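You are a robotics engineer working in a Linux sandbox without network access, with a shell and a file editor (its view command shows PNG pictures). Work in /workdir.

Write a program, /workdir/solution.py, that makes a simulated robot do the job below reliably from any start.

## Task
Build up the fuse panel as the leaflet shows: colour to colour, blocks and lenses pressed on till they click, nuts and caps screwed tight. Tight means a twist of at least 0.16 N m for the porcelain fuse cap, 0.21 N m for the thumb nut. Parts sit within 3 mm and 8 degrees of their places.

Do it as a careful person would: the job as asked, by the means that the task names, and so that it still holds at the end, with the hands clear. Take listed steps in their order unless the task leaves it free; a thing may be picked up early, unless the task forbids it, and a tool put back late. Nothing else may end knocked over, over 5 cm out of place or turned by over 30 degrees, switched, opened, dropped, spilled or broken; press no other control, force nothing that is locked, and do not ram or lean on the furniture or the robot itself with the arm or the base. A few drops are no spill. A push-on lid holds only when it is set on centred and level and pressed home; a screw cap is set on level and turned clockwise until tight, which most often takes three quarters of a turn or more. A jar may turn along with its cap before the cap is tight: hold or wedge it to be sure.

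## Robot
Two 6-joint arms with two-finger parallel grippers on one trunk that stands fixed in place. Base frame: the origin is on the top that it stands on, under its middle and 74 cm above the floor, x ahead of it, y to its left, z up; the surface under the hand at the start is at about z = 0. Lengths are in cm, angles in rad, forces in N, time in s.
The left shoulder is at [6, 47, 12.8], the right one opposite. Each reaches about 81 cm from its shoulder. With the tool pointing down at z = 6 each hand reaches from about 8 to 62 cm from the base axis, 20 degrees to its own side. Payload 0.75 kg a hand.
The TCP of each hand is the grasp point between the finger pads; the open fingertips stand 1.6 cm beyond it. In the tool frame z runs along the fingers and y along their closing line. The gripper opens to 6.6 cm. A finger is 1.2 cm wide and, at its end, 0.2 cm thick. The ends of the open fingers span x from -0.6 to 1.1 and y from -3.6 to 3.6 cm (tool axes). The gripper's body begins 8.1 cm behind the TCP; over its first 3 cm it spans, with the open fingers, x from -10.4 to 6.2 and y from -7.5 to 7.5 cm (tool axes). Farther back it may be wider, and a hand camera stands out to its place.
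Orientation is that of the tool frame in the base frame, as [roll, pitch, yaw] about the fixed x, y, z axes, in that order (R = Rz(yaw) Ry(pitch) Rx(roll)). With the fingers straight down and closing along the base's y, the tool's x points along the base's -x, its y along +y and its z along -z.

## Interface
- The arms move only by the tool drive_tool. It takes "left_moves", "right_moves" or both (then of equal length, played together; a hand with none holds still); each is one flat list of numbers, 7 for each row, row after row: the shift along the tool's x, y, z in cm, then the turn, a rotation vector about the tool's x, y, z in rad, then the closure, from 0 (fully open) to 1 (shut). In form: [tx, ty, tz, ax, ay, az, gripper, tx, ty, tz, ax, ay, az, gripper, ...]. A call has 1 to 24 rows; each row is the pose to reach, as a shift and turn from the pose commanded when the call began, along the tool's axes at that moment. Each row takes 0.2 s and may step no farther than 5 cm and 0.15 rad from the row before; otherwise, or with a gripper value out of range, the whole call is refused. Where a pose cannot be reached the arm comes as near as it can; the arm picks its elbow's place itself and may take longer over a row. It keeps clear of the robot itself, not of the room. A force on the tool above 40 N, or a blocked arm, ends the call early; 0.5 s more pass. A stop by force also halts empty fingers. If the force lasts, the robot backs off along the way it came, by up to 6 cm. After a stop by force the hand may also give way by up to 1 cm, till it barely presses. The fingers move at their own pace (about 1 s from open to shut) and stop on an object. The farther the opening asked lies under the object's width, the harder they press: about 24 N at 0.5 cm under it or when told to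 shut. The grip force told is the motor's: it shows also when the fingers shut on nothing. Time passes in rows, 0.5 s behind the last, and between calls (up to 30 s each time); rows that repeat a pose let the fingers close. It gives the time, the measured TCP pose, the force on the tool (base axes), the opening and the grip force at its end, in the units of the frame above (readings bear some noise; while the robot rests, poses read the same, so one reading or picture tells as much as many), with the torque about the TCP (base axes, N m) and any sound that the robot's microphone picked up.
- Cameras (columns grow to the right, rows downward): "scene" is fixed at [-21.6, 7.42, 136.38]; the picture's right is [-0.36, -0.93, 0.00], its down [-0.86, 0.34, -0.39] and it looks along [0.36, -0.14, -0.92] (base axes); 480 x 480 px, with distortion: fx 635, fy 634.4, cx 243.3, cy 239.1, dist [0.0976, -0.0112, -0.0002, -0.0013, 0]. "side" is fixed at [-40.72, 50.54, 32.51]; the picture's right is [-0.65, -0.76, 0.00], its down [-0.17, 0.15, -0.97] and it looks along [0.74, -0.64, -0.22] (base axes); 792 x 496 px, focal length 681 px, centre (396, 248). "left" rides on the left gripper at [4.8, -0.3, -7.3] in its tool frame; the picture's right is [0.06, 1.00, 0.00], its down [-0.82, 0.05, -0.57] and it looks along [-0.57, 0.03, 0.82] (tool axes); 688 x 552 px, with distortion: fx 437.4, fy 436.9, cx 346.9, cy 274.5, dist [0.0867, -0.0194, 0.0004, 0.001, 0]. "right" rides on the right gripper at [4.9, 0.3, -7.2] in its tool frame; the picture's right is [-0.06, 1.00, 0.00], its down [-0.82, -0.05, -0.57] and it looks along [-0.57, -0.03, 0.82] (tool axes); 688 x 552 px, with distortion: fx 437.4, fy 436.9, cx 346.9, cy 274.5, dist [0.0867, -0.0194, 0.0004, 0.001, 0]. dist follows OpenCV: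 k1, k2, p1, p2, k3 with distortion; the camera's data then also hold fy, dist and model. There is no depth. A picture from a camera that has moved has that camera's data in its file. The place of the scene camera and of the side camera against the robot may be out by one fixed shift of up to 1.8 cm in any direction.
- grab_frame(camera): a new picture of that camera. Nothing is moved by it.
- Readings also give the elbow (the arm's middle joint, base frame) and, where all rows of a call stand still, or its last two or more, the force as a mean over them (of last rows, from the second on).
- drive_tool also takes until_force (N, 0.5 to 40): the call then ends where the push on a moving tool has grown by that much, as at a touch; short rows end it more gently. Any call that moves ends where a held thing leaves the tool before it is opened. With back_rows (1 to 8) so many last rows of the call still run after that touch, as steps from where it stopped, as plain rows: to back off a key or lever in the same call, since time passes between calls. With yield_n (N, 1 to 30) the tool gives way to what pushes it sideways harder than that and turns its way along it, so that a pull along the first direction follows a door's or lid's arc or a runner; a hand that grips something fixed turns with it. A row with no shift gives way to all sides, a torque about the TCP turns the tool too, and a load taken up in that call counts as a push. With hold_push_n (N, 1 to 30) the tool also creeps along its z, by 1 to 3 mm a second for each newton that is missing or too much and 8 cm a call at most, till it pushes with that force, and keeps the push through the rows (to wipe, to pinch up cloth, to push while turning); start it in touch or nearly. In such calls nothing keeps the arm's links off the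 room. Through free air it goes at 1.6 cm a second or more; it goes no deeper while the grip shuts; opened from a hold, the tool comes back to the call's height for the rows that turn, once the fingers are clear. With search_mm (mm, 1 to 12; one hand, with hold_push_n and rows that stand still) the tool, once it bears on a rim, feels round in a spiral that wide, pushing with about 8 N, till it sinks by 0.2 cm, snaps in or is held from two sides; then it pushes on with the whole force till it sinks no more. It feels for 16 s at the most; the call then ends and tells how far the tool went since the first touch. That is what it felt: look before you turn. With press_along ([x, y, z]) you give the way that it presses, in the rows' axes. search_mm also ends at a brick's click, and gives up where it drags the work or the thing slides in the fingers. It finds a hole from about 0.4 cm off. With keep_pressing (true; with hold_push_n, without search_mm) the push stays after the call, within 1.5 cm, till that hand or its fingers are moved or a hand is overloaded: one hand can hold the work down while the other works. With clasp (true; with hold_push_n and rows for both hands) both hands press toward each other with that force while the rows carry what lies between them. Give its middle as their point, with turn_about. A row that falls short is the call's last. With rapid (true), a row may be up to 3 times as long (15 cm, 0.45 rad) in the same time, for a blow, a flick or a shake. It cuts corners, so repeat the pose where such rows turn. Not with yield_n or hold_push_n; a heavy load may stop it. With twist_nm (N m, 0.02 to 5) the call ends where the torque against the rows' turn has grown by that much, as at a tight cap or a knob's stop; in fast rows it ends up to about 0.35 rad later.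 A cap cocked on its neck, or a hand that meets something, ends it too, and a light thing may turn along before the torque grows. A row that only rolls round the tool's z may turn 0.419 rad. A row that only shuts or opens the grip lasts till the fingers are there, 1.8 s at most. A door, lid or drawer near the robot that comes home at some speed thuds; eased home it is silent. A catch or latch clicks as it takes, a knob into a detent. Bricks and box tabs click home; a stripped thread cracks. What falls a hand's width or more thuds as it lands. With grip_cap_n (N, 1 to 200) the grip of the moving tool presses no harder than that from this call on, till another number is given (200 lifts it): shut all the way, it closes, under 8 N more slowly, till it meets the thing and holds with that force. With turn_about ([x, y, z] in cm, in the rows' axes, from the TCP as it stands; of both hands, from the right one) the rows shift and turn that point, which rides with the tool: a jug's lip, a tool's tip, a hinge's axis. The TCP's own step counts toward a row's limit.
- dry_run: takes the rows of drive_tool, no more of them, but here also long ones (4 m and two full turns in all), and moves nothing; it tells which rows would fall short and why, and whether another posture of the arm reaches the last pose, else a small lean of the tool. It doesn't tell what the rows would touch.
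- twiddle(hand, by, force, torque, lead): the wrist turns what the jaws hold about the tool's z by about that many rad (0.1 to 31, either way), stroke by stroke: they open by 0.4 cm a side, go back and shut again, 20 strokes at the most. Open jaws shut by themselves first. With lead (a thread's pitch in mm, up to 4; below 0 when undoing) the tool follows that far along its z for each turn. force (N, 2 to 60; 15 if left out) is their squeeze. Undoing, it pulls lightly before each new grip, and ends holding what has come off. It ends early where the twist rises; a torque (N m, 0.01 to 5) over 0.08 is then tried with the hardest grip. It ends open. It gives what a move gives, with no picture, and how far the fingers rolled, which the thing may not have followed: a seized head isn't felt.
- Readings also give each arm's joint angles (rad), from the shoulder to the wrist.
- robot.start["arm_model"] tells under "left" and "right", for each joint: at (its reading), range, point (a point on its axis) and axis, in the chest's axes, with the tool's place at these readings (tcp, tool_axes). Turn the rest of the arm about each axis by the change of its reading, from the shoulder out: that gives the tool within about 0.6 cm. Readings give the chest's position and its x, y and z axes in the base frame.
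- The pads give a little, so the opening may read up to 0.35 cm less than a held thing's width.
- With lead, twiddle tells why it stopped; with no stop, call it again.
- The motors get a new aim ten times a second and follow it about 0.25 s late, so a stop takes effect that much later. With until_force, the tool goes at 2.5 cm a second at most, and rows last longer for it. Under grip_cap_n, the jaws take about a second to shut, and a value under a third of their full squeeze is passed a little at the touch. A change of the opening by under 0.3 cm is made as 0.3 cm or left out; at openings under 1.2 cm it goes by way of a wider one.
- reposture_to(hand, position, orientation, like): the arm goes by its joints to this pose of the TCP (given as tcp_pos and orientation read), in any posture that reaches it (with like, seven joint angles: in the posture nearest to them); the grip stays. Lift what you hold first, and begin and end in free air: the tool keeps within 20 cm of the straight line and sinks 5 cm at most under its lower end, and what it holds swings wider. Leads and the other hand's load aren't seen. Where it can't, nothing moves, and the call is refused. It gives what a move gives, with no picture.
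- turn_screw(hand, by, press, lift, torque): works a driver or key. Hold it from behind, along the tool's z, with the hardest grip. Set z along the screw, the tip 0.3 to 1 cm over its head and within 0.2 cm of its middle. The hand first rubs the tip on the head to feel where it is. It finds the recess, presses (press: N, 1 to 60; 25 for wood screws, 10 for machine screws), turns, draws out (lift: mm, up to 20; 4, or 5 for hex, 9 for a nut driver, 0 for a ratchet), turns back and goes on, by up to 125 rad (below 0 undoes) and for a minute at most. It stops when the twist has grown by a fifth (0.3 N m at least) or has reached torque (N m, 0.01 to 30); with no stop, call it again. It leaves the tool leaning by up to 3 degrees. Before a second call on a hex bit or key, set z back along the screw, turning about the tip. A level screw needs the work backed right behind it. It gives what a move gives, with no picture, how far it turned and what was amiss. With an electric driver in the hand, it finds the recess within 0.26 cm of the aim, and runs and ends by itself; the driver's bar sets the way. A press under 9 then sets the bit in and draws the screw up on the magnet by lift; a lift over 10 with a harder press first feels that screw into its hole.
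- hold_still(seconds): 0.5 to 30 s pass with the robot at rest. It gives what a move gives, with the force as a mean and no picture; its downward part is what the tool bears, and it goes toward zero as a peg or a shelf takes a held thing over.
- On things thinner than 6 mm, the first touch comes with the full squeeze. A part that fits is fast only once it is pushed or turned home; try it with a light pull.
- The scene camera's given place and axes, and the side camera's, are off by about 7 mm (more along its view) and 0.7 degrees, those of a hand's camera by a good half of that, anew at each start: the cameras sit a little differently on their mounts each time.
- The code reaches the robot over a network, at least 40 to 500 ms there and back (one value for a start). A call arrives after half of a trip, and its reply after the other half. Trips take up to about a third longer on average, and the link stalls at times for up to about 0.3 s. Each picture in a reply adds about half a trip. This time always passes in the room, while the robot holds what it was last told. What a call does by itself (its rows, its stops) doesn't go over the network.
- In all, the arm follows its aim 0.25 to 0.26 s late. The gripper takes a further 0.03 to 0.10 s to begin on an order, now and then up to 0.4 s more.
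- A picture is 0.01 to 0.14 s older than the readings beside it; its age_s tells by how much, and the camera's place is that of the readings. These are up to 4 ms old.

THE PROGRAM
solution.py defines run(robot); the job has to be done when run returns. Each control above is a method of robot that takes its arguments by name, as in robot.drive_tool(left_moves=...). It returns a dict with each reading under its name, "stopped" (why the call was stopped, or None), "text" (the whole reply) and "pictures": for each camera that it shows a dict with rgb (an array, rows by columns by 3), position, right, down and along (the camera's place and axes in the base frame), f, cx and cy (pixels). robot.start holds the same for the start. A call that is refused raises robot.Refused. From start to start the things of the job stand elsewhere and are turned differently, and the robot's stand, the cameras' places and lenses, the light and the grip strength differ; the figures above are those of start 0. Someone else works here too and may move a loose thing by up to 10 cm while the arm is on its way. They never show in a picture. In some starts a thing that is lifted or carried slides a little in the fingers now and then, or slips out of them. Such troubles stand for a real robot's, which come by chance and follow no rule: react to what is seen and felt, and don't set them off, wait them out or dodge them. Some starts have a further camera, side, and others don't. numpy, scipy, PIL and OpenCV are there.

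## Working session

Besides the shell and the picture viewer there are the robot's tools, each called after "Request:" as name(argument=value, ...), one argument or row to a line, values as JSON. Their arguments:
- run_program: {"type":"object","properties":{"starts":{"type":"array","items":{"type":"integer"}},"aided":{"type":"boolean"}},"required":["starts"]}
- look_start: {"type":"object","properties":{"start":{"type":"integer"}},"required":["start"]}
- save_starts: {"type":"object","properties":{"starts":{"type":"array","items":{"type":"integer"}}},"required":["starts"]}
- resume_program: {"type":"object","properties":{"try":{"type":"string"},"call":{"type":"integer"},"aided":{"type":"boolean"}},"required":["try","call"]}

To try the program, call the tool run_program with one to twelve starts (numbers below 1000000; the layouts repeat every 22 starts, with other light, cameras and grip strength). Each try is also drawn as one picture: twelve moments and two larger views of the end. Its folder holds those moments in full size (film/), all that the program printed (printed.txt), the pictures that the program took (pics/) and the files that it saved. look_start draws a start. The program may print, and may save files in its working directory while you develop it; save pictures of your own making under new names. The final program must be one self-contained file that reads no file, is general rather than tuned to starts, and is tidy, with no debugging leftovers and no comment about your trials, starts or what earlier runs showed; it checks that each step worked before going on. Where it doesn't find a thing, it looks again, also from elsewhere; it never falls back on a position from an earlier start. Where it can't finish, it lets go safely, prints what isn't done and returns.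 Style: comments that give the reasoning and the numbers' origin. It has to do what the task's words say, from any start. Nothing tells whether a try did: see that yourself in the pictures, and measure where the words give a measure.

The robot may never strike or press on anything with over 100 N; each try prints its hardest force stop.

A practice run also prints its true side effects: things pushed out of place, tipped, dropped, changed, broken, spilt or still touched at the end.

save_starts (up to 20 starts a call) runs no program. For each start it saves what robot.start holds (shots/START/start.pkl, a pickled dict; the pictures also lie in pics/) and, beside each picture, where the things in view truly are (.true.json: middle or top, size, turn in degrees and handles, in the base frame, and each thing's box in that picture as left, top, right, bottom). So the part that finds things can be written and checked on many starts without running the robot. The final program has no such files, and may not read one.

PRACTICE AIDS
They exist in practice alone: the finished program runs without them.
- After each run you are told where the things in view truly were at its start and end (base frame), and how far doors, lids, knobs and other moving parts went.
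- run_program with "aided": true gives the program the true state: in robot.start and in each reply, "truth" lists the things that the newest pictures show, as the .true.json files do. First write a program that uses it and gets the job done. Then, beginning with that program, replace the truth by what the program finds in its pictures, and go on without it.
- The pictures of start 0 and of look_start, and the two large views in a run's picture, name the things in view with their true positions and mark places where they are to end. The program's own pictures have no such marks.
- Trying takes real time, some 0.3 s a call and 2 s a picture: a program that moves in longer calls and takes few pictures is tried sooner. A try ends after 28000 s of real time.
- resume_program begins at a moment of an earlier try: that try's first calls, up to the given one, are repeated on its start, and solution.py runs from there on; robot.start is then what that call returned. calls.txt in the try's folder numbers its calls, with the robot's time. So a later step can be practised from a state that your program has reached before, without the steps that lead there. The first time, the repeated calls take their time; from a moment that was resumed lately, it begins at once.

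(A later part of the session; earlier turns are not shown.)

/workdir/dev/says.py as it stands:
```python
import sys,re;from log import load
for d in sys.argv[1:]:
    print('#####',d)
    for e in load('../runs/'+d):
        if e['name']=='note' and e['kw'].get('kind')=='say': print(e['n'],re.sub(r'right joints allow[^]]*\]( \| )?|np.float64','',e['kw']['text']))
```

```bash
cd /workdir; cp keep/solution_031.py solution.py; cd dev; python3 says.py 032_start120 | awk '/@@ screw/{p=1} p' | cut -c1-300 | grep -v "^[0-9]* *hold\|stroke" | head -130
```

```text
690 @@ screw ('nut', 'brass') call 690 t 1356.1
691      d 20 T part [-10.93  -4.1    5.08] tilt 0.1 q6 -0.105 F [-2.4, -5.3, 6.2] tw 0.103 w 2.92/28  M [-0.11, -0.06, 0.11] | P [27.6, -16.8, 3.0] yaw -88.0 tilt 0 z [0.0, 6.0] g 0/5.9 r 0/5.9 b 0/5.9 N [23.1, -6.1, 5.9] 33.0 0
692      d 20 T part [-10.79  -4.11   5.01] tilt 0.1 q6 2.307 F [1.5, 0.6, 6.1] tw 0.138 w 2.92/28  M [-0.03, 0.02, 0.14] | P [27.6, -16.8, 3.0] yaw -88.0 tilt 0 z [0.0, 6.0] g 0/5.9 r 0/5.9 b 0/5.9 N [23.1, -6.1, 5.8] -106.0 0
693      d 7 T part [-10.79  -4.13   5.  ] tilt 0.1 q6 2.817 F [0.2, -2.3, 2.3] tw 0.034 w 2.92/28  M [0.06, 0.04, 0.03] | P [27.6, -16.8, 3.0] yaw -88.0 tilt 0 z [0.0, 6.0] g 0/5.9 r 0/5.9 b 0/5.9 N [23.1, -6.1, 5.8] -135.0 0
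694      d 5 P part [-10.79  -4.13   5.  ] tilt 0.1 q6 2.817 F [-0.2, -1.5, 3.7] tw 0.036 w 2.92/28  M [-0.07, 0.05, 0.04] | P [27.6, -16.8, 3.0] yaw -88.0 tilt 0 z [0.0, 6.0] g 0/5.9 r 0/5.9 b 0/5.9 N [23.1, -6.1, 5.8] -135.0 0
695      d 1 - tips [-10.68  -4.03   5.68] tilt 0.7 q6 2.817 F [0.9, 2.2, 1.3] tw 0.045 w 4.28/0  M [-0.08, 0.03, 0.05] | P [27.6, -16.8, 3.0] yaw -88.0 tilt 0 z [0.0, 6.0] g 0/5.9 r 0/5.9 b 0/5.9 N [23.1, -6.1, 5.8] -135.0 0
696      d 20 - tips [-11.08  -3.86   4.99] tilt 0.1 q6 0.267 F [-1.0, -4.4, 3.1] tw -0.147 w 4.28/0  M [0.04, 0.04, -0.15] | P [27.6, -16.8, 3.0] yaw -88.0 tilt 0 z [0.0, 6.0] g 0/5.9 r 0/5.9 b 0/5.9 N [23.1, -6.1, 5.8] -135.0 0
697      d 20 - tips [-10.61  -4.24   4.99] tilt 0.1 q6 -2.388 F [2.0, 3.6, 2.8] tw -0.097 w 4.28/0  M [0.06, -0.06, -0.1] | P [27.6, -16.8, 3.0] yaw -88.0 tilt 0 z [0.0, 6.0] g 0/5.9 r 0/5.9 b 0/5.9 N [23.1, -6.1, 5.8] -135.0 0
698      d 6 - tips [-10.48  -4.26   4.98] tilt 0.1 q6 -2.824 F [1.7, 0.3, 1.4] tw -0.067 w 4.28/0  M [0.05, -0.07, -0.07] | P [27.6, -16.8, 3.0] yaw -88.0 tilt 0 z [0.0, 6.0] g 0/5.9 r 0/5.9 b 0/5.9 N [23.1, -6.1, 5.8] -135.0 0
699      d 3 - tips [-10.55  -4.42   4.99] tilt 0.5 q6 -2.829 F [0.5, 1.0, 2.1] tw -0.038 w 4.32/1  M [0.03, -0.12, -0.04] | P [27.6, -16.8, 3.0] yaw -88.0 tilt 0 z [0.0, 6.0] g 0/5.9 r 0/5.9 b 0/5.9 N [23.1, -6.1, 5.8] -135.0 0
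700      d 1 - tips [-10.5   -4.42   5.  ] tilt 0.4 q6 -2.831 F [2.0, 1.4, 5.2] tw -0.043 w 2.70/28  M [-0.05, 0.07, -0.04] | P [27.6, -16.8, 3.0] yaw -88.0 tilt 0 z [0.0, 6.0] g 0/5.9 r 0/5.9 b 0/5.9 N [23.1, -6.1, 5.8] -135.0 0
701      d 20 T tips [-10.66  -4.56   4.96] tilt 0.4 q6 -2.365 F [1.4, 2.6, 2.8] tw -0.183 w 2.70/28 STOP 5 torque grew by the amount asked M [0.25, 0.09, -0.2] | P [27.6, -16.8, 3.0] yaw -88.0 tilt 0 z [0.0, 6.0] g 0/5.9 r 0/5.9 b 0/5.9 N [23.1, -6.1, 5.8] -161.0 0
702      d 2 - tips [-10.65  -4.56   4.97] tilt 0.4 q6 -2.367 F [-0.3, 0.1, -1.7] tw 0.117 w 2.70/28  M [0.11, -0.02, 0.11] | P [27.6, -16.8, 3.0] yaw -88.0 tilt 0 z [0.0, 6.0] g 0/5.9 r 0/5.9 b 0/5.9 N [23.1, -6.1, 5.8] -161.0 0
703      d 2 - tips [-10.67  -4.56   4.97] tilt 0.4 q6 -2.340 F [-0.8, -1.2, -2.2] tw 0.134 w 2.70/28  M [0.07, -0.02, 0.13] | P [27.6, -16.8, 3.0] yaw -88.0 tilt 0 z [0.0, 6.0] g 0/5.9 r 0/5.9 b 0/5.9 N [23.1, -6.1, 5.8] -163.0 0
704      d 2 - tips [-10.68  -4.57   4.97] tilt 0.5 q6 -2.314 F [-0.7, -0.7, -4.2] tw 0.163 w 2.70/28  M [0.05, 0.01, 0.16] | P [27.6, -16.8, 3.0] yaw -88.0 tilt 0 z [0.0, 6.0] g 0/5.9 r 0/5.9 b 0/5.9 N [23.1, -6.1, 5.8] -164.0 0
705      d 2 - tips [-10.69  -4.57   4.97] tilt 0.5 q6 -2.290 F [-1.1, -0.2, -1.2] tw 0.163 w 2.70/28  M [0.05, -0.03, 0.16] | P [27.6, -16.8, 3.0] yaw -88.0 tilt 0 z [0.0, 6.0] g 0/5.9 r 0/5.9 b 0/5.9 N [23.1, -6.1, 5.8] -166.0 0
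706      d 2 - tips [-10.7   -4.58   4.97] tilt 0.5 q6 -2.265 F [-0.3, -1.1, -3.8] tw 0.099 w 2.70/28  M [0.13, -0.05, 0.09] | P [27.6, -16.8, 3.0] yaw -88.0 tilt 0 z [0.0, 6.0] g 0/5.9 r 0/5.9 b 0/5.9 N [23.1, -6.1, 5.8] -167.0 0
707      d 2 - tips [-10.71  -4.59   4.97] tilt 0.5 q6 -2.232 F [-1.4, -2.4, -3.1] tw 0.140 w 2.70/28  M [0.3, 0.05, 0.12] | P [27.6, -16.8, 3.0] yaw -88.0 tilt 0 z [0.0, 6.0] g 0/5.9 r 0/5.9 b 0/5.9 N [23.1, -6.1, 5.8] -169.0 0
708      d 2 - tips [-10.72  -4.61   4.95] tilt 0.5 q6 -2.215 F [-0.7, -2.4, -4.2] tw 0.122 w 2.70/29  M [0.18, 0.0, 0.11] | P [27.6, -16.8, 3.0] yaw -88.0 tilt 0 z [0.0, 6.0] g 0/5.9 r 0/5.9 b 0/5.9 N [23.1, -6.1, 5.8] -170.0 0
709      d 2 - tips [-10.73  -4.61   4.95] tilt 0.5 q6 -2.189 F [0.2, 1.3, -3.0] tw 0.118 w 2.70/28  M [0.12, -0.02, 0.11] | P [27.6, -16.8, 3.0] yaw -88.0 tilt 0 z [0.0, 6.0] g 0/5.9 r 0/5.9 b 0/5.9 N [23.1, -6.1, 5.8] -172.0 0
710      d 2 - tips [-10.76  -4.62   4.95] tilt 0.6 q6 -2.162 F [-0.1, 0.3, -3.4] tw 0.152 w 2.70/28  M [0.03, -0.05, 0.15] | P [27.6, -16.8, 3.0] yaw -88.0 tilt 0 z [0.0, 6.0] g 0/5.9 r 0/5.9 b 0/5.9 N [23.1, -6.1, 5.8] -173.0 0
711      d 2 - tips [-10.76  -4.62   4.95] tilt 0.5 q6 -2.140 F [1.0, 2.4, 0.2] tw 0.099 w 2.70/28  M [-0.01, -0.01, 0.1] | P [27.6, -16.8, 3.0] yaw -88.0 tilt 0 z [0.0, 6.0] g 0/5.9 r 0/5.9 b 0/5.9 N [23.1, -6.1, 5.8] -174.0 0
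712      d 2 - tips [-10.78  -4.63   4.95] tilt 0.6 q6 -2.114 F [0.9, -0.8, -3.1] tw 0.127 w 2.70/28  M [0.11, -0.02, 0.12] | P [27.6, -16.8, 3.0] yaw -88.0 tilt 0 z [0.0, 6.0] g 0/5.9 r 0/5.9 b 0/5.9 N [23.1, -6.1, 5.8] -176.0 0
713      d 2 - tips [-10.8   -4.62   4.97] tilt 0.6 q6 -2.080 F [0.9, 0.3, -2.7] tw 0.084 w 2.70/28  M [0.07, 0.08, 0.08] | P [27.6, -16.8, 3.0] yaw -88.0 tilt 0 z [0.0, 6.0] g 0/5.9 r 0/5.9 b 0/5.9 N [23.1, -6.1, 5.8] -178.0 0
713    tighten False 0.16 0.12 0.13 0.16 0.16 0.10 0.14 0.12 0.12 0.15 0.10 0.13 0.08 tips [-10.8   -4.62   4.97] tilt 0.6 q6 -2.080 F [0.9, 0.3, -2.7] tw 0.084 w 2.70/28 
714      d 5 P tips [-10.8   -4.62   4.96] tilt 0.5 q6 -2.079 F [-0.8, -0.6, 5.6] tw 0.055 w 2.70/28  M [-0.08, 0.06, 0.06] | P [27.6, -16.7, 3.0] yaw -88.0 tilt 0 z [0.0, 6.0] g 0/5.9 r 0/5.9 b 0/5.9 N [23.1, -6.1, 5.8] -178.0 0
715      d 1 - tips [-11.16  -4.65   5.  ] tilt 1.4 q6 -2.079 F [-0.4, 1.4, 3.5] tw -0.052 w 4.25/0  M [-0.03, 0.0, -0.05] | P [27.6, -16.7, 3.0] yaw -88.0 tilt 0 z [0.0, 6.0] g 0/5.9 r 0/5.9 b 0/5.9 N [23.1, -6.1, 5.8] -178.0 0
716      d 10 - tips [-10.44  -4.09   4.99] tilt 0.3 q6 -2.824 F [1.4, 2.3, 5.4] tw -0.127 w 4.28/0  M [0.05, 0.05, -0.13] | P [27.6, -16.7, 3.0] yaw -88.0 tilt 0 z [0.0, 6.0] g 0/5.9 r 0/5.9 b 0/5.9 N [23.1, -6.1, 5.8] -178.0 0
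717      d 3 - tips [-10.42  -4.09   4.99] tilt 0.2 q6 -2.838 F [2.2, 2.3, 5.1] tw -0.037 w 4.28/0  M [0.05, 0.04, -0.04] | P [27.6, -16.7, 3.0] yaw -88.0 tilt 0 z [0.0, 6.0] g 0/5.9 r 0/5.9 b 0/5.9 N [23.1, -6.1, 5.8] -178.0 0
718      d 3 - tips [-10.42  -4.1    4.99] tilt 0.2 q6 -2.838 F [2.7, 1.1, 5.8] tw -0.068 w 4.25/0  M [0.02, 0.06, -0.07] | P [27.6, -16.7, 3.0] yaw -88.0 tilt 0 z [0.0, 6.0] g 0/5.9 r 0/5.9 b 0/5.9 N [23.1, -6.1, 5.8] -178.0 0
719      d 3 - tips [-10.42  -4.11   4.99] tilt 0.2 q6 -2.838 F [2.1, 0.2, 4.8] tw -0.034 w 4.25/0  M [0.11, -0.05, -0.04] | P [27.6, -16.7, 3.0] yaw -88.0 tilt 0 z [0.0, 6.0] g 0/5.9 r 0/5.9 b 0/5.9 N [23.1, -6.1, 5.8] -178.0 0
720      d 1 - tips [-10.54  -4.41   4.97] tilt 0.2 q6 -2.838 F [-0.4, -2.1, 2.3] tw 0.020 w 2.70/28  M [0.15, 0.0, 0.01] | P [27.6, -16.7, 3.0] yaw -88.0 tilt 0 z [0.0, 6.0] g 0/5.9 r 0/5.9 b 0/5.9 N [23.1, -6.1, 5.8] -178.0 0
721      d 20 T tips [-10.71  -4.52   4.97] tilt 0.1 q6 -2.344 F [-1.0, -2.8, -2.2] tw -0.224 w 2.74/28 STOP 6 torque grew by the amount aske M [0.1, -0.11, -0.23] | P [27.6, -16.7, 3.0] yaw -88.0 tilt 0 z [0.0, 6.0] g 0/5.9 r 0/5.9 b 0/5.9 N [23.1, -6.1, 5.8] 154.0 0
722      d 2 - tips [-10.72  -4.52   4.98] tilt 0.1 q6 -2.344 F [-1.5, -2.4, -0.3] tw 0.141 w 2.74/28  M [0.18, -0.01, 0.13] | P [27.6, -16.7, 3.0] yaw -88.0 tilt 0 z [0.0, 6.0] g 0/5.9 r 0/5.9 b 0/5.9 N [23.1, -6.1, 5.8] 154.0 0
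723      d 2 - tips [-10.72  -4.52   4.98] tilt 0.1 q6 -2.325 F [0.0, -2.4, -0.4] tw 0.299 w 2.74/27  M [0.14, 0.06, 0.29] | P [27.6, -16.7, 3.0] yaw -88.0 tilt 0 z [0.0, 6.0] g 0/5.9 r 0/5.9 b 0/5.9 N [23.1, -6.1, 5.8] 153.0 0
724      d 2 - tips [-10.73  -4.53   4.99] tilt 0.2 q6 -2.288 F [-0.8, -2.5, -0.6] tw 0.128 w 2.70/28  M [0.13, -0.06, 0.12] | P [27.6, -16.7, 3.0] yaw -88.0 tilt 0 z [0.0, 6.0] g 0/5.9 r 0/5.9 b 0/5.9 N [23.1, -6.1, 5.8] 151.0 0
725      d 2 - tips [-10.73  -4.53   4.98] tilt 0.2 q6 -2.271 F [-1.6, -2.8, -1.6] tw 0.185 w 2.70/28  M [0.09, -0.05, 0.18] | P [27.6, -16.7, 3.0] yaw -88.0 tilt 0 z [0.0, 6.0] g 0/5.9 r 0/5.9 b 0/5.9 N [23.1, -6.1, 5.8] 150.0 0
726      d 2 - tips [-10.75  -4.53   4.98] tilt 0.2 q6 -2.244 F [-1.9, -1.3, 0.3] tw 0.183 w 2.70/28  M [0.05, -0.04, 0.18] | P [27.6, -16.7, 3.0] yaw -88.0 tilt 0 z [0.0, 6.0] g 0/5.9 r 0/5.9 b 0/5.9 N [23.1, -6.1, 5.8] 148.0 0
727      d 2 - tips [-10.76  -4.55   4.98] tilt 0.3 q6 -2.218 F [0.4, -1.1, -1.7] tw 0.149 w 2.70/28  M [-0.01, -0.04, 0.15] | P [27.6, -16.7, 3.0] yaw -88.0 tilt 0 z [0.0, 6.0] g 0/5.9 r 0/5.9 b 0/5.9 N [23.1, -6.1, 5.8] 146.0 0
728      d 2 - tips [-10.77  -4.53   4.99] tilt 0.2 q6 -2.192 F [-2.0, -1.2, -2.4] tw 0.150 w 2.70/28  M [0.0, -0.04, 0.15] | P [27.6, -16.7, 3.0] yaw -88.0 tilt 0 z [0.0, 6.0] g 0/5.9 r 0/5.9 b 0/5.9 N [23.1, -6.1, 5.8] 145.0 0
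729      d 2 - tips [-10.78  -4.54   4.99] tilt 0.3 q6 -2.173 F [-1.0, -1.6, -0.1] tw 0.129 w 2.70/28  M [0.0, -0.08, 0.13] | P [27.6, -16.7, 3.0] yaw -88.0 tilt 0 z [0.0, 6.0] g 0/5.9 r 0/5.9 b 0/5.9 N [23.1, -6.1, 5.8] 144.0 0
730      d 2 - tips [-10.79  -4.54   5.  ] tilt 0.2 q6 -2.142 F [-0.8, -3.6, -1.1] tw 0.138 w 2.74/28  M [0.13, 0.0, 0.13] | P [27.6, -16.8, 3.0] yaw -88.0 tilt 0 z [0.0, 6.0] g 0/5.9 r 0/5.9 b 0/5.9 N [23.1, -6.1, 5.8] 142.0 0
731      d 2 - tips [-10.79  -4.54   4.99] tilt 0.2 q6 -2.117 F [0.2, -2.8, 1.0] tw 0.155 w 2.70/28  M [0.09, -0.03, 0.15] | P [27.6, -16.8, 3.0] yaw -88.0 tilt 0 z [0.0, 6.0] g 0/5.9 r 0/5.9 b 0/5.9 N [23.1, -6.1, 5.8] 141.0 0
732      d 2 - tips [-10.8   -4.54   4.99] tilt 0.2 q6 -2.091 F [0.0, 1.8, 0.3] tw 0.137 w 2.70/28  M [-0.04, 0.04, 0.14] | P [27.6, -16.8, 3.0] yaw -88.0 tilt 0 z [0.0, 6.0] g 0/5.9 r 0/5.9 b 0/5.9 N [23.1, -6.1, 5.8] 139.0 0
733      d 2 - tips [-10.81  -4.55   4.99] tilt 0.3 q6 -2.065 F [-0.5, -1.2, 0.1] tw 0.146 w 2.70/28  M [-0.05, -0.01, 0.15] | P [27.6, -16.8, 3.0] yaw -88.0 tilt 0 z [0.0, 6.0] g 0/5.9 r 0/5.9 b 0/5.9 N [23.1, -6.1, 5.8] 138.0 0
733    tighten False 0.18 0.14 0.30 0.13 0.19 0.18 0.15 0.15 0.13 0.14 0.16 0.14 0.15 tips [-10.81  -4.55   4.99] tilt 0.3 q6 -2.065 F [-0.5, -1.2, 0.1] tw 0.146 w 2.70/28 
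734      d 5 P tips [-10.82  -4.55   4.98] tilt 0.3 q6 -2.063 F [-0.8, -2.2, 9.1] tw 0.039 w 2.70/28  M [0.15, -0.07, 0.03] | P [27.6, -16.8, 3.0] yaw -88.0 tilt 0 z [0.0, 6.0] g 0/5.9 r 0/5.9 b 0/5.9 N [23.1, -6.1, 5.8] 137.0 0
735      d 1 - tips [-11.03  -4.5    4.97] tilt 0.9 q6 -2.061 F [-0.7, -0.5, 1.7] tw 0.044 w 4.28/0  M [0.06, 0.01, 0.04] | P [27.6, -16.8, 3.0] yaw -88.0 tilt 0 z [0.0, 6.0] g 0/5.9 r 0/5.9 b 0/5.9 N [23.1, -6.1, 5.8] 137.0 0
736      d 10 - tips [-10.57  -4.13   5.  ] tilt 0.5 q6 -2.822 F [1.0, 0.9, 3.2] tw -0.071 w 4.32/0  M [0.17, -0.03, -0.08] | P [27.6, -16.8, 3.0] yaw -88.0 tilt 0 z [0.0, 6.0] g 0/5.9 r 0/5.9 b 0/5.9 N [23.1, -6.1, 5.8] 137.0 0
737      d 3 - tips [-10.52  -4.18   4.99] tilt 0.3 q6 -2.840 F [1.9, 0.3, 3.0] tw -0.056 w 4.28/0  M [0.08, -0.09, -0.06] | P [27.6, -16.8, 3.0] yaw -88.0 tilt 0 z [0.0, 6.0] g 0/5.9 r 0/5.9 b 0/5.9 N [23.1, -6.1, 5.8] 137.0 0
738      d 3 - tips [-10.46  -4.34   4.97] tilt 0.2 q6 -2.840 F [1.1, 0.2, 5.1] tw -0.062 w 4.28/0  M [-0.04, 0.03, -0.06] | P [27.6, -16.8, 3.0] yaw -88.0 tilt 0 z [0.0, 6.0] g 0/5.9 r 0/5.9 b 0/5.9 N [23.1, -6.1, 5.8] 137.0 0
739      d 3 - tips [-10.46  -4.35   4.97] tilt 0.2 q6 -2.841 F [-0.9, -4.3, 3.7] tw -0.014 w 4.28/0  M [0.09, -0.04, -0.02] | P [27.6, -16.8, 3.0] yaw -88.0 tilt 0 z [0.0, 6.0] g 0/5.9 r 0/5.9 b 0/5.9 N [23.1, -6.1, 5.8] 137.0 0
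740      d 1 - tips [-10.5   -4.43   4.99] tilt 0.4 q6 -2.841 F [-0.7, -2.2, 4.6] tw 0.003 w 2.70/28  M [0.06, -0.11, 0.0] | P [27.6, -16.8, 3.0] yaw -88.0 tilt 0 z [0.0, 6.0] g 0/5.9 r 0/5.9 b 0/5.9 N [23.1, -6.1, 5.8] 137.0 0
741      d 20 T tips [-11.34  -4.18   4.96] tilt 0.9 q6 -0.476 F [0.6, 0.3, 6.8] tw 0.210 w 2.74/28  M [0.0, 0.0, 0.21] | P [27.6, -16.8, 3.0] yaw -88.0 tilt 0 z [0.0, 6.0] g 0/5.9 r 0/5.9 b 0/5.9 N [23.1, -6.1, 5.7] 1.0 0
742      d 20 T tips [-10.57  -3.83   4.97] tilt 0.1 q6 1.943 F [3.8, 5.3, 6.4] tw 0.174 w 2.70/28  M [0.07, 0.01, 0.17] | P [27.6, -16.7, 3.0] yaw -88.0 tilt 0 z [0.0, 6.0] g 0/5.9 r 0/5.9 b 0/5.9 N [23.1, -6.1, 5.7] -140.0 0
743      d 10 T tips [-10.45  -4.18   4.97] tilt 0.3 q6 2.817 F [0.8, -0.4, 4.5] tw 0.036 w 2.74/28  M [-0.06, -0.04, 0.04] | P [27.6, -16.7, 3.0] yaw -88.0 tilt 0 z [0.0, 6.0] g 0/5.9 r 0/5.9 b 0/5.9 N [23.1, -6.1, 5.7] 169.0 0
744      d 5 P tips [-10.46  -4.18   4.97] tilt 0.3 q6 2.817 F [1.1, -0.2, 3.4] tw 0.021 w 2.74/28  M [0.03, -0.12, 0.02] | P [27.6, -16.7, 3.0] yaw -88.0 tilt 0 z [0.0, 6.0] g 0/5.9 r 0/5.9 b 0/5.9 N [23.1, -6.1, 5.7] 169.0 0
745      d 1 - tips [-10.53  -4.86   4.98] tilt 1.0 q6 2.817 F [-2.5, -1.2, 4.8] tw 0.045 w 4.28/0  M [-0.06, -0.02, 0.05] | P [27.6, -16.7, 3.0] yaw -88.0 tilt 0 z [0.0, 6.0] g 0/5.9 r 0/5.9 b 0/5.9 N [23.1, -6.1, 5.7] 170.0 0
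746      d 20 - tips [-11.41  -3.78   4.99] tilt 0.8 q6 0.332 F [-1.4, -1.0, 3.8] tw -0.115 w 4.36/0  M [0.1, 0.09, -0.12] | P [27.6, -16.7, 3.0] yaw -88.0 tilt 0 z [0.0, 6.0] g 0/5.9 r 0/5.9 b 0/5.9 N [23.1, -6.1, 5.7] 170.0 0
747      d 20 - tips [-11.01  -4.8    4.95] tilt 0.7 q6 -2.384 F [-0.9, 6.6, 4.1] tw -0.074 w 4.39/1  M [0.1, 0.12, -0.08] | P [27.6, -16.8, 3.0] yaw -88.0 tilt 0 z [0.0, 6.0] g 0/5.9 r 0/5.9 b 0/5.9 N [23.1, -6.1, 5.7] 170.0 0
748      d 6 - tips [-10.67  -4.06   5.  ] tilt 0.8 q6 -2.813 F [0.3, 1.8, 3.1] tw -0.079 w 4.36/0  M [0.21, 0.03, -0.09] | P [27.6, -16.8, 3.0] yaw -88.0 tilt 0 z [0.0, 6.0] g 0/5.9 r 0/5.9 b 0/5.9 N [23.1, -6.1, 5.7] 170.0 0
749      d 3 - tips [-10.52  -4.17   4.97] tilt 0.4 q6 -2.833 F [0.2, 1.6, 2.7] tw -0.037 w 4.32/0  M [0.06, -0.05, -0.04] | P [27.6, -16.8, 3.0] yaw -88.0 tilt 0 z [0.0, 6.0] g 0/5.9 r 0/5.9 b 0/5.9 N [23.1, -6.1, 5.7] 170.0 0
750      d 3 - tips [-10.52  -4.25   4.97] tilt 0.3 q6 -2.834 F [-0.3, -0.8, 2.4] tw -0.074 w 4.32/0  M [0.09, -0.11, -0.08] | P [27.6, -16.8, 3.0] yaw -88.0 tilt 0 z [0.0, 6.0] g 0/5.9 r 0/5.9 b 0/5.9 N [23.1, -6.1, 5.7] 170.0 0
751      d 3 - tips [-10.46  -4.27   4.99] tilt 0.5 q6 -2.845 F [-0.2, 0.3, 2.7] tw 0.085 w 4.32/0  M [0.09, -0.21, 0.08] | P [27.6, -16.8, 3.0] yaw -88.0 tilt 0 z [0.0, 6.0] g 0/5.9 r 0/5.9 b 0/5.9 N [23.1, -6.1, 5.7] 170.0 0
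752      d 1 - tips [-10.57  -4.37   4.97] tilt 0.6 q6 -2.845 F [0.3, 1.8, 1.6] tw 0.031 w 2.59/28  M [-0.12, -0.25, 0.04] | P [27.6, -16.8, 3.0] yaw -88.0 tilt 0 z [0.0, 6.0] g 0/5.9 r 0/5.9 b 0/5.9 N [23.1, -6.1, 5.7] 169.0 0
753      d 20 T tips [-10.57  -4.41   4.97] tilt 0.5 q6 -2.775 F [0.1, 0.8, -0.8] tw -0.211 w 2.59/28 STOP 3 torque grew by the amount asked M [-0.01, -0.19, -0.21] | P [27.6, -16.8, 3.0] yaw -88.0 tilt 0 z [0.0, 6.0] g 0/5.9 r 0/5.9 b 0/5.9 N [23.1, -6.1, 5.7] 163.0 0
754      d 2 - tips [-10.57  -4.41   4.97] tilt 0.5 q6 -2.772 F [-1.1, -1.8, -1.8] tw 0.182 w 2.59/28  M [0.04, -0.18, 0.18] | P [27.6, -16.8, 3.0] yaw -88.0 tilt 0 z [0.0, 6.0] g 0/5.9 r 0/5.9 b 0/5.9 N [23.1, -6.1, 5.7] 163.0 0
754    tighten False 0.00 0.18 tips [-10.57  -4.41   4.97] tilt 0.5 q6 -2.772 F [-1.1, -1.8, -1.8] tw 0.182 w 2.59/28 
755      d 5 P tips [-10.57  -4.41   4.97] tilt 0.5 q6 -2.772 F [-1.7, -4.2, 5.2] tw 0.128 w 2.59/28  M [-0.02, -0.11, 0.13] | P [27.6, -16.8, 3.0] yaw -88.0 tilt 0 z [0.0, 6.0] g 0/5.9 r 0/5.9 b 0/5.9 N [23.1, -6.1, 5.7] 163.0 0
756      d 1 - tips [-10.96  -4.8    5.02] tilt 1.0 q6 -2.763 F [-1.5, 1.6, 5.3] tw 0.001 w 4.28/0  M [-0.14, -0.03, 0.01] | P [27.6, -16.8, 3.0] yaw -88.0 tilt 0 z [0.0, 6.0] g 0/5.9 r 0/5.9 b 0/5.9 N [23.1, -6.1, 5.7] 161.0 0
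757      d 5 - tips [-10.71  -4.66   4.96] tilt 0.2 q6 -2.822 F [-4.0, -1.7, 4.4] tw 0.002 w 4.32/1  M [0.17, 0.08, -0.01] | P [27.6, -16.8, 3.0] yaw -88.0 tilt 0 z [0.0, 6.0] g 0/5.9 r 0/5.9 b 0/5.9 N [23.1, -6.1, 5.7] 161.0 0
758      d 3 - tips [-10.72  -4.63   4.95] tilt 0.4 q6 -2.834 F [-1.3, 3.1, 7.6] tw -0.001 w 4.32/1  M [0.13, 0.18, -0.01] | P [27.6, -16.8, 3.0] yaw -88.0 tilt 0 z [0.0, 6.0] g 0/5.9 r 0/5.9 b 0/5.9 N [23.1, -6.1, 5.7] 161.0 0
759      d 3 - tips [-10.71  -4.62   4.95] tilt 0.4 q6 -2.834 F [-3.1, 2.2, 5.1] tw -0.040 w 4.36/2  M [0.15, 0.15, -0.05] | P [27.6, -16.8, 3.0] yaw -88.0 tilt 0 z [0.0, 6.0] g 0/5.9 r 0/5.9 b 0/5.9 N [23.1, -6.1, 5.7] 161.0 0
760      d 3 - tips [-10.72  -4.62   4.95] tilt 0.4 q6 -2.834 F [-3.6, -0.9, 3.0] tw -0.026 w 4.36/1  M [0.21, 0.07, -0.04] | P [27.6, -16.8, 3.0] yaw -88.0 tilt 0 z [0.0, 6.0] g 0/5.9 r 0/5.9 b 0/5.9 N [23.1, -6.1, 5.7] 161.0 0
761      d 1 - tips [-10.61  -4.37   4.96] tilt 0.1 q6 -2.840 F [-2.6, -1.1, 4.0] tw 0.016 w 2.59/28  M [0.4, 0.13, -0.01] | P [27.6, -16.8, 3.0] yaw -88.0 tilt 0 z [0.0, 6.0] g 0/5.9 r 0/5.9 b 0/5.9 N [23.1, -6.1, 5.7] 164.0 0
762      d 20 T tips [-10.58  -4.41   4.97] tilt 0.1 q6 -2.801 F [0.2, -1.0, 2.3] tw -0.256 w 2.59/28 STOP 3 torque grew by the amount asked M [0.36, 0.04, -0.28] | P [27.6, -16.8, 3.0] yaw -88.0 tilt 0 z [0.0, 6.0] g 0/5.9 r 0/5.9 b 0/5.9 N [23.1, -6.1, 5.7] 163.0 0
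763      d 2 - tips [-10.58  -4.41   4.97] tilt 0.2 q6 -2.805 F [1.3, 1.2, 1.8] tw 0.159 w 2.59/28  M [0.13, 0.13, 0.15] | P [27.6, -16.8, 3.0] yaw -88.0 tilt 0 z [0.0, 6.0] g 0/5.9 r 0/5.9 b 0/5.9 N [23.1, -6.1, 5.7] 164.0 0
763    tighten False 0.00 0.16 tips [-10.58  -4.41   4.97] tilt 0.2 q6 -2.805 F [1.3, 1.2, 1.8] tw 0.159 w 2.59/28 
764      d 5 P tips [-10.58  -4.41   4.96] tilt 0.2 q6 -2.803 F [0.2, 1.0, 6.0] tw 0.122 w 2.59/28  M [0.02, 0.13, 0.12] | P [27.6, -16.8, 3.0] yaw -88.0 tilt 0 z [0.0, 6.0] g 0/5.9 r 0/5.9 b 0/5.9 N [23.1, -6.1, 5.7] 164.0 0
765      d 1 - tips [-10.64  -4.46   4.97] tilt 0.3 q6 -2.803 F [-0.7, -1.9, 0.6] tw 0.076 w 4.28/0  M [0.1, -0.01, 0.07] | P [27.6, -16.8, 3.0] yaw -88.0 tilt 0 z [0.0, 6.0] g 0/5.9 r 0/5.9 b 0/5.9 N [23.1, -6.1, 5.7] 165.0 0
766      d 4 - tips [-10.66  -4.41   4.98] tilt 0.2 q6 -2.819 F [-1.7, -1.2, 3.4] tw -0.020 w 4.28/1  M [0.16, 0.09, -0.03] | P [27.6, -16.8, 3.0] yaw -88.0 tilt 0 z [0.0, 6.0] g 0/5.9 r 0/5.9 b 0/5.9 N [23.1, -6.1, 5.7] 165.0 0
767      d 3 - tips [-10.62  -4.4    4.98] tilt 0.2 q6 -2.824 F [-1.1, -0.4, 1.4] tw -0.081 w 4.28/0  M [0.14, 0.06, -0.09] | P [27.6, -16.8, 3.0] yaw -88.0 tilt 0 z [0.0, 6.0] g 0/5.9 r 0/5.9 b 0/5.9 N [23.1, -6.1, 5.7] 165.0 0
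768      d 1 - tips [-10.59  -4.36   4.96] tilt 0.3 q6 -2.824 F [0.8, -0.6, 1.0] tw 0.014 w 2.56/28  M [0.21, 0.22, 0.0] | P [27.6, -16.8, 3.0] yaw -88.0 tilt 0 z [0.0, 6.0] g 0/5.9 r 0/5.9 b 0/5.9 N [23.1, -6.1, 5.7] 166.0 0
769      d 20 T tips [-10.6   -4.38   4.96] tilt 0.1 q6 -2.779 F [-1.8, -2.7, -3.4] tw -0.283 w 2.56/28 STOP 3 torque grew by the amount aske M [0.29, -0.1, -0.3] | P [27.6, -16.8, 3.0] yaw -88.0 tilt 0 z [0.0, 6.0] g 0/5.9 r 0/5.9 b 0/5.9 N [23.1, -6.1, 5.7] 163.0 0
770      d 2 - tips [-10.6   -4.38   4.96] tilt 0.1 q6 -2.779 F [2.8, 1.4, 2.3] tw 0.219 w 2.56/28  M [0.13, 0.17, 0.21] | P [27.6, -16.8, 3.0] yaw -88.0 tilt 0 z [0.0, 6.0] g 0/5.9 r 0/5.9 b 0/5.9 N [23.1, -6.1, 5.7] 163.0 0
770    tighten False 0.00 0.22 tips [-10.6   -4.38   4.96] tilt 0.1 q6 -2.779 F [2.8, 1.4, 2.3] tw 0.219 w 2.56/28 
771      d 5 P tips [-10.61  -4.38   4.96] tilt 0.2 q6 -2.777 F [1.7, 1.1, 6.3] tw 0.126 w 2.56/28  M [0.08, 0.21, 0.12] | P [27.6, -16.8, 3.0] yaw -88.0 tilt 0 z [0.0, 6.0] g 0/5.9 r 0/5.9 b 0/5.9 N [23.1, -6.1, 5.7] 163.0 0
772      d 1 - tips [-10.51  -4.23   4.99] tilt 0.1 q6 -2.773 F [0.9, -1.6, 0.0] tw 0.090 w 4.36/0  M [0.01, -0.02, 0.09] | P [27.6, -16.8, 3.0] yaw -88.0 tilt 0 z [0.0, 6.0] g 0/5.9 r 0/5.9 b 0/5.9 N [23.1, -6.1, 5.7] 164.0 0
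773      d 4 - tips [-10.53  -4.28   4.97] tilt 0.1 q6 -2.827 F [0.3, 0.5, 0.9] tw -0.014 w 4.36/0  M [-0.06, 0.02, -0.01] | P [27.6, -16.8, 3.0] yaw -88.0 tilt 0 z [0.0, 6.0] g 0/5.9 r 0/5.9 b 0/5.9 N [23.1, -6.1, 5.7] 164.0 0
774      d 3 - tips [-10.59  -4.32   4.97] tilt 0.3 q6 -2.833 F [1.2, 1.9, 1.8] tw -0.032 w 4.36/0  M [-0.03, 0.05, -0.03] | P [27.6, -16.8, 3.0] yaw -88.0 tilt 0 z [0.0, 6.0] g 0/5.9 r 0/5.9 b 0/5.9 N [23.1, -6.1, 5.7] 164.0 0
775      d 3 - tips [-10.59  -4.32   4.98] tilt 0.3 q6 -2.833 F [1.3, 1.4, 1.7] tw -0.067 w 4.36/0  M [0.05, -0.02, -0.07] | P [27.6, -16.8, 3.0] yaw -88.0 tilt 0 z [0.0, 6.0] g 0/5.9 r 0/5.9 b 0/5.9 N [23.1, -6.1, 5.7] 164.0 0
776      d 3 - tips [-10.51  -4.42   4.98] tilt 0.3 q6 -2.833 F [1.2, -0.9, 0.4] tw -0.074 w 4.36/0  M [-0.07, 0.04, -0.07] | P [27.6, -16.8, 3.0] yaw -88.0 tilt 0 z [0.0, 6.0] g 0/5.9 r 0/5.9 b 0/5.9 N [23.1, -6.1, 5.7] 164.0 0
777      d 1 - tips [-10.52  -4.44   4.98] tilt 0.4 q6 -2.833 F [0.7, -1.5, 2.0] tw -0.089 w 2.59/28  M [0.16, 0.0, -0.1] | P [27.6, -16.8, 3.0] yaw -88.0 tilt 0 z [0.0, 6.0] g 0/5.9 r 0/5.9 b 0/5.9 N [23.1, -6.1, 5.7] 164.0 0
778      d 20 T tips [-10.54  -4.45   4.98] tilt 0.3 q6 -2.793 F [0.1, -1.4, 0.5] tw -0.357 w 2.59/28 STOP 3 torque grew by the amount asked M [0.34, -0.1, -0.38] | P [27.6, -16.8, 3.0] yaw -88.0 tilt 0 z [0.0, 6.0] g 0/5.9 r 0/5.9 b 0/5.9 N [23.1, -6.1, 5.7] 162.0 0
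779      d 2 - tips [-10.53  -4.45   4.98] tilt 0.3 q6 -2.798 F [-0.5, -4.8, -2.5] tw 0.146 w 2.59/28  M [0.24, 0.0, 0.13] | P [27.6, -16.8, 3.0] yaw -88.0 tilt 0 z [0.0, 6.0] g 0/5.9 r 0/5.9 b 0/5.9 N [23.1, -6.1, 5.7] 163.0 0
779    tighten False 0.00 0.15 tips [-10.53  -4.45   4.98] tilt 0.3 q6 -2.798 F [-0.5, -4.8, -2.5] tw 0.146 w 2.59/28 
780      d 5 P tips [-10.54  -4.45   4.97] tilt 0.4 q6 -2.798 F [-0.2, -1.8, 7.1] tw 0.122 w 2.59/28  M [0.03, 0.06, 0.12] | P [27.6, -16.8, 3.0] yaw -88.0 tilt 0 z [0.0, 6.0] g 0/5.9 r 0/5.9 b 0/5.9 N [23.1, -6.1, 5.7] 163.0 0
781      d 1 - tips [-10.69  -4.39   4.96] tilt 0.5 q6 -2.796 F [1.3, 0.2, 4.5] tw 0.100 w 4.28/0  M [-0.15, -0.07, 0.11] | P [27.6, -16.8, 3.0] yaw -88.0 tilt 0 z [0.0, 6.0] g 0/5.9 r 0/5.9 b 0/5.9 N [23.1, -6.1, 5.7] 163.0 0
782      d 4 - tips [-10.68  -4.37   4.97] tilt 0.5 q6 -2.826 F [0.9, 1.7, 6.0] tw 0.025 w 4.28/0  M [0.09, 0.21, 0.02] | P [27.6, -16.8, 3.0] yaw -88.0 tilt 0 z [0.0, 6.0] g 0/5.9 r 0/5.9 b 0/5.9 N [23.1, -6.1, 5.7] 163.0 0
783      d 3 - tips [-10.65  -4.39   4.96] tilt 0.3 q6 -2.826 F [0.4, 0.6, 3.7] tw -0.095 w 4.32/0  M [0.08, 0.05, -0.1] | P [27.6, -16.8, 3.0] yaw -88.0 tilt 0 z [0.0, 6.0] g 0/5.9 r 0/5.9 b 0/5.9 N [23.1, -6.1, 5.7] 163.0 0
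784      d 3 - tips [-10.65  -4.39   4.96] tilt 0.3 q6 -2.826 F [-0.5, 0.3, 3.7] tw -0.133 w 4.28/0  M [0.1, 0.07, -0.14] | P [27.6, -16.8, 3.0] yaw -88.0 tilt 0 z [0.0, 6.0] g 0/5.9 r 0/5.9 b 0/5.9 N [23.1, -6.1, 5.7] 163.0 0
785      d 3 - tips [-10.56  -4.44   4.96] tilt 0.1 q6 -2.827 F [-0.9, -2.2, 3.4] tw -0.092 w 4.28/0  M [0.13, -0.02, -0.1] | P [27.6, -16.8, 3.0] yaw -88.0 tilt 0 z [0.0, 6.0] g 0/5.9 r 0/5.9 b 0/5.9 N [23.1, -6.1, 5.7] 163.0 0
786      d 1 - tips [-10.58  -4.39   4.95] tilt 0.2 q6 -2.831 F [-0.4, 0.7, 2.2] tw -0.035 w 2.59/28  M [0.38, 0.13, -0.06] | P [27.6, -16.8, 3.0] yaw -88.0 tilt 0 z [0.0, 6.0] g 0/5.9 r 0/5.9 b 0/5.9 N [23.1, -6.1, 5.7] 166.0 0
787      d 20 T tips [-10.59  -4.41   4.95] tilt 0.3 q6 -2.805 F [-1.7, -2.5, -3.3] tw -0.330 w 2.59/28 STOP 3 torque grew by the amount aske M [0.3, -0.22, -0.35] | P [27.6, -16.8, 3.0] yaw -88.0 tilt 0 z [0.0, 6.0] g 0/5.9 r 0/5.9 b 0/5.9 N [23.1, -6.1, 5.7] 165.0 0
788      d 2 - tips [-10.59  -4.41   4.95] tilt 0.3 q6 -2.806 F [-0.4, -1.6, 0.0] tw 0.188 w 2.59/28  M [0.28, -0.08, 0.17] | P [27.6, -16.8, 3.0] yaw -88.0 tilt 0 z [0.0, 6.0] g 0/5.9 r 0/5.9 b 0/5.9 N [23.1, -6.1, 5.7] 165.0 0
788    tighten False 0.00 0.19 tips [-10.59  -4.41   4.95] tilt 0.3 q6 -2.806 F [-0.4, -1.6, 0.0] tw 0.188 w 2.59/28 
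789      d 5 P tips [-10.59  -4.41   4.95] tilt 0.3 q6 -2.806 F [0.0, -1.6, 5.3] tw 0.147 w 2.59/28  M [0.11, 0.03, 0.14] | P [27.6, -16.8, 3.0] yaw -88.0 tilt 0 z [0.0, 6.0] g 0/5.9 r 0/5.9 b 0/5.9 N [23.1, -6.1, 5.7] 165.0 0
790      d 1 - tips [-10.82  -4.41   4.97] tilt 0.8 q6 -2.796 F [0.0, 2.0, 5.1] tw 0.010 w 4.28/0  M [-0.15, 0.04, 0.02] | P [27.6, -16.8, 3.0] yaw -88.0 tilt 0 z [0.0, 6.0] g 0/5.9 r 0/5.9 b 0/5.9 N [23.1, -6.1, 5.7] 165.0 0
791      d 4 - tips [-10.66  -4.42   4.97] tilt 0.3 q6 -2.822 F [0.0, 1.7, 5.2] tw -0.088 w 4.28/0  M [0.03, 0.09, -0.09] | P [27.6, -16.8, 3.0] yaw -88.0 tilt 0 z [0.0, 6.0] g 0/5.9 r 0/5.9 b 0/5.9 N [23.1, -6.1, 5.7] 165.0 0
792      d 3 - tips [-10.67  -4.4    4.97] tilt 0.3 q6 -2.834 F [0.0, 3.1, 4.6] tw -0.122 w 4.28/0  M [0.13, 0.11, -0.13] | P [27.6, -16.8, 3.0] yaw -88.0 tilt 0 z [0.0, 6.0] g 0/5.9 r 0/5.9 b 0/5.9 N [23.1, -6.1, 5.7] 165.0 0
793      d 3 - tips [-10.53  -4.37   4.98] tilt 0.2 q6 -2.834 F [1.8, 4.7, 3.4] tw 0.002 w 4.28/1  M [0.03, 0.03, 0.0] | P [27.6, -16.8, 3.0] yaw -88.0 tilt 0 z [0.0, 6.0] g 0/5.9 r 0/5.9 b 0/5.9 N [23.1, -6.1, 5.7] 165.0 0
794      d 1 - tips [-10.53  -4.42   4.97] tilt 0.1 q6 -2.834 F [0.3, 2.1, 2.7] tw 0.041 w 2.56/29  M [0.32, 0.19, 0.02] | P [27.6, -16.8, 3.0] yaw -88.0 tilt 0 z [0.0, 6.0] g 0/5.9 r 0/5.9 b 0/5.9 N [23.1, -6.1, 5.7] 166.0 0
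795      d 20 T tips [-10.55  -4.44   4.97] tilt 0.1 q6 -2.801 F [0.4, 0.2, 1.7] tw -0.253 w 2.56/28 STOP 3 torque grew by the amount asked M [0.24, 0.09, -0.27] | P [27.6, -16.8, 3.0] yaw -88.0 tilt 0 z [0.0, 6.0] g 0/5.9 r 0/5.9 b 0/5.9 N [23.1, -6.1, 5.7] 164.0 0
796      d 2 - tips [-10.55  -4.44   4.97] tilt 0.1 q6 -2.796 F [-0.5, -3.7, -2.5] tw 0.225 w 2.56/29  M [0.24, 0.04, 0.21] | P [27.6, -16.8, 3.0] yaw -88.0 tilt 0 z [0.0, 6.0] g 0/5.9 r 0/5.9 b 0/5.9 N [23.1, -6.1, 5.7] 164.0 0
796    tighten False 0.00 0.23 tips [-10.55  -4.44   4.97] tilt 0.1 q6 -2.796 F [-0.5, -3.7, -2.5] tw 0.225 w 2.56/29 
797      d 5 P tips [-10.55  -4.44   4.97] tilt 0.1 q6 -2.794 F [-1.9, -3.6, 5.7] tw 0.121 w 2.56/28  M [0.16, 0.11, 0.11] | P [27.6, -16.8, 3.0] yaw -88.0 tilt 0 z [0.0, 6.0] g 0/5.9 r 0/5.9 b 0/5.9 N [23.1, -6.1, 5.7] 164.0 0
798      d 1 - tips [-10.55  -4.19   4.98] tilt 0.2 q6 -2.793 F [-0.2, -2.2, 4.7] tw 0.078 w 4.36/0  M [-0.03, 0.08, 0.08] | P [27.6, -16.8, 3.0] yaw -88.0 tilt 0 z [0.0, 6.0] g 0/5.9 r 0/5.9 b 0/5.9 N [23.1, -6.1, 5.7] 165.0 0
799      d 4 - tips [-10.6   -4.13   4.97] tilt 0.5 q6 -2.822 F [1.6, 1.8, 7.9] tw -0.026 w 4.36/0  M [0.06, 0.18, -0.03] | P [27.6, -16.8, 3.0] yaw -88.0 tilt 0 z [0.0, 6.0] g 0/5.9 r 0/5.9 b 0/5.9 N [23.1, -6.1, 5.7] 165.0 0
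800      d 3 - tips [-10.6   -4.21   4.97] tilt 0.4 q6 -2.836 F [2.7, 0.4, 5.3] tw -0.055 w 4.36/0  M [0.08, 0.03, -0.06] | P [27.6, -16.8, 3.0] yaw -88.0 tilt 0 z [0.0, 6.0] g 0/5.9 r 0/5.9 b 0/5.9 N [23.1, -6.1, 5.7] 165.0 0
801      d 3 - tips [-10.59  -4.36   4.96] tilt 0.5 q6 -2.838 F [1.7, 0.2, 3.2] tw -0.029 w 4.36/0  M [0.02, -0.2, -0.03] | P [27.6, -16.8, 3.0] yaw -88.0 tilt 0 z [0.0, 6.0] g 0/5.9 r 0/5.9 b 0/5.9 N [23.1, -6.1, 5.7] 165.0 0
802      d 1 - tips [-10.58  -4.41   4.96] tilt 0.4 q6 -2.840 F [2.4, 2.9, 5.5] tw -0.030 w 2.59/28  M [-0.15, -0.11, -0.02] | P [27.6, -16.8, 3.0] yaw -88.0 tilt 0 z [0.0, 6.0] g 0/5.9 r 0/5.9 b 0/5.9 N [23.1, -6.1, 5.7] 166.0 0
803      d 20 T tips [-10.63  -4.42   4.95] tilt 0.4 q6 -2.724 F [-1.3, -2.3, -2.4] tw -0.134 w 2.59/28 STOP 4 torque grew by the amount aske M [0.24, -0.06, -0.15] | P [27.6, -16.8, 3.0] yaw -88.0 tilt 0 z [0.0, 6.0] g 0/5.9 r 0/5.9 b 0/5.9 N [23.1, -6.1, 5.7] 160.0 0
804      d 2 - tips [-10.63  -4.42   4.95] tilt 0.4 q6 -2.719 F [-1.0, -2.0, -1.7] tw 0.191 w 2.59/28  M [0.18, -0.05, 0.18] | P [27.6, -16.8, 3.0] yaw -88.0 tilt 0 z [0.0, 6.0] g 0/5.9 r 0/5.9 b 0/5.9 N [23.1, -6.1, 5.7] 160.0 0
804    tighten False 0.00 0.19 tips [-10.63  -4.42   4.95] tilt 0.4 q6 -2.719 F [-1.0, -2.0, -1.7] tw 0.191 w 2.59/28 
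805      d 5 P tips [-10.64  -4.42   4.95] tilt 0.4 q6 -2.719 F [0.1, -0.7, 6.9] tw 0.252 w 2.59/28  M [0.03, 0.07, 0.25] | P [27.6, -16.8, 3.0] yaw -88.0 tilt 0 z [0.0, 6.0] g 0/5.9 r 0/5.9 b 0/5.9 N [23.1, -6.1, 5.7] 160.0 0
806      d 1 - tips [-10.84  -4.49   4.97] tilt 0.9 q6 -2.717 F [-0.2, 0.9, 4.3] tw 0.064 w 4.28/0  M [-0.1, -0.06, 0.07] | P [27.6, -16.8, 3.0] yaw -88.0 tilt 0 z [0.0, 6.0] g 0/5.9 r 0/5.9 b 0/5.9 N [23.1, -6.1, 5.7] 159.0 0
807      d 5 - tips [-10.72  -4.32   4.97] tilt 0.5 q6 -2.820 F [0.0, 1.4, 4.6] tw -0.069 w 4.28/0  M [0.02, 0.07, -0.07] | P [27.6, -16.8, 3.0] yaw -88.0 tilt 0 z [0.0, 6.0] g 0/5.9 r 0/5.9 b 0/5.9 N [23.1, -6.1, 5.7] 159.0 0
808      d 3 - tips [-10.61  -4.35   4.97] tilt 0.2 q6 -2.834 F [-1.0, -0.9, 3.0] tw -0.061 w 4.28/0  M [0.16, -0.03, -0.07] | P [27.6, -16.8, 3.0] yaw -88.0 tilt 0 z [0.0, 6.0] g 0/5.9 r 0/5.9 b 0/5.9 N [23.1, -6.1, 5.7] 159.0 0
809      d 3 - tips [-10.5   -4.41   4.98] tilt 0.2 q6 -2.833 F [-2.0, -0.5, 2.6] tw -0.005 w 4.28/1  M [0.06, 0.08, -0.01] | P [27.6, -16.8, 3.0] yaw -88.0 tilt 0 z [0.0, 6.0] g 0/5.9 r 0/5.9 b 0/5.9 N [23.1, -6.1, 5.7] 159.0 0
810      d 1 - tips [-10.54  -4.43   4.96] tilt 0.1 q6 -2.833 F [-1.2, -0.9, 2.9] tw 0.039 w 2.66/28  M [0.42, 0.21, 0.01] | P [27.6, -16.8, 3.0] yaw -88.0 tilt 0 z [0.0, 6.0] g 0/5.9 r 0/5.9 b 0/5.9 N [23.1, -6.1, 5.7] 161.0 0
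```

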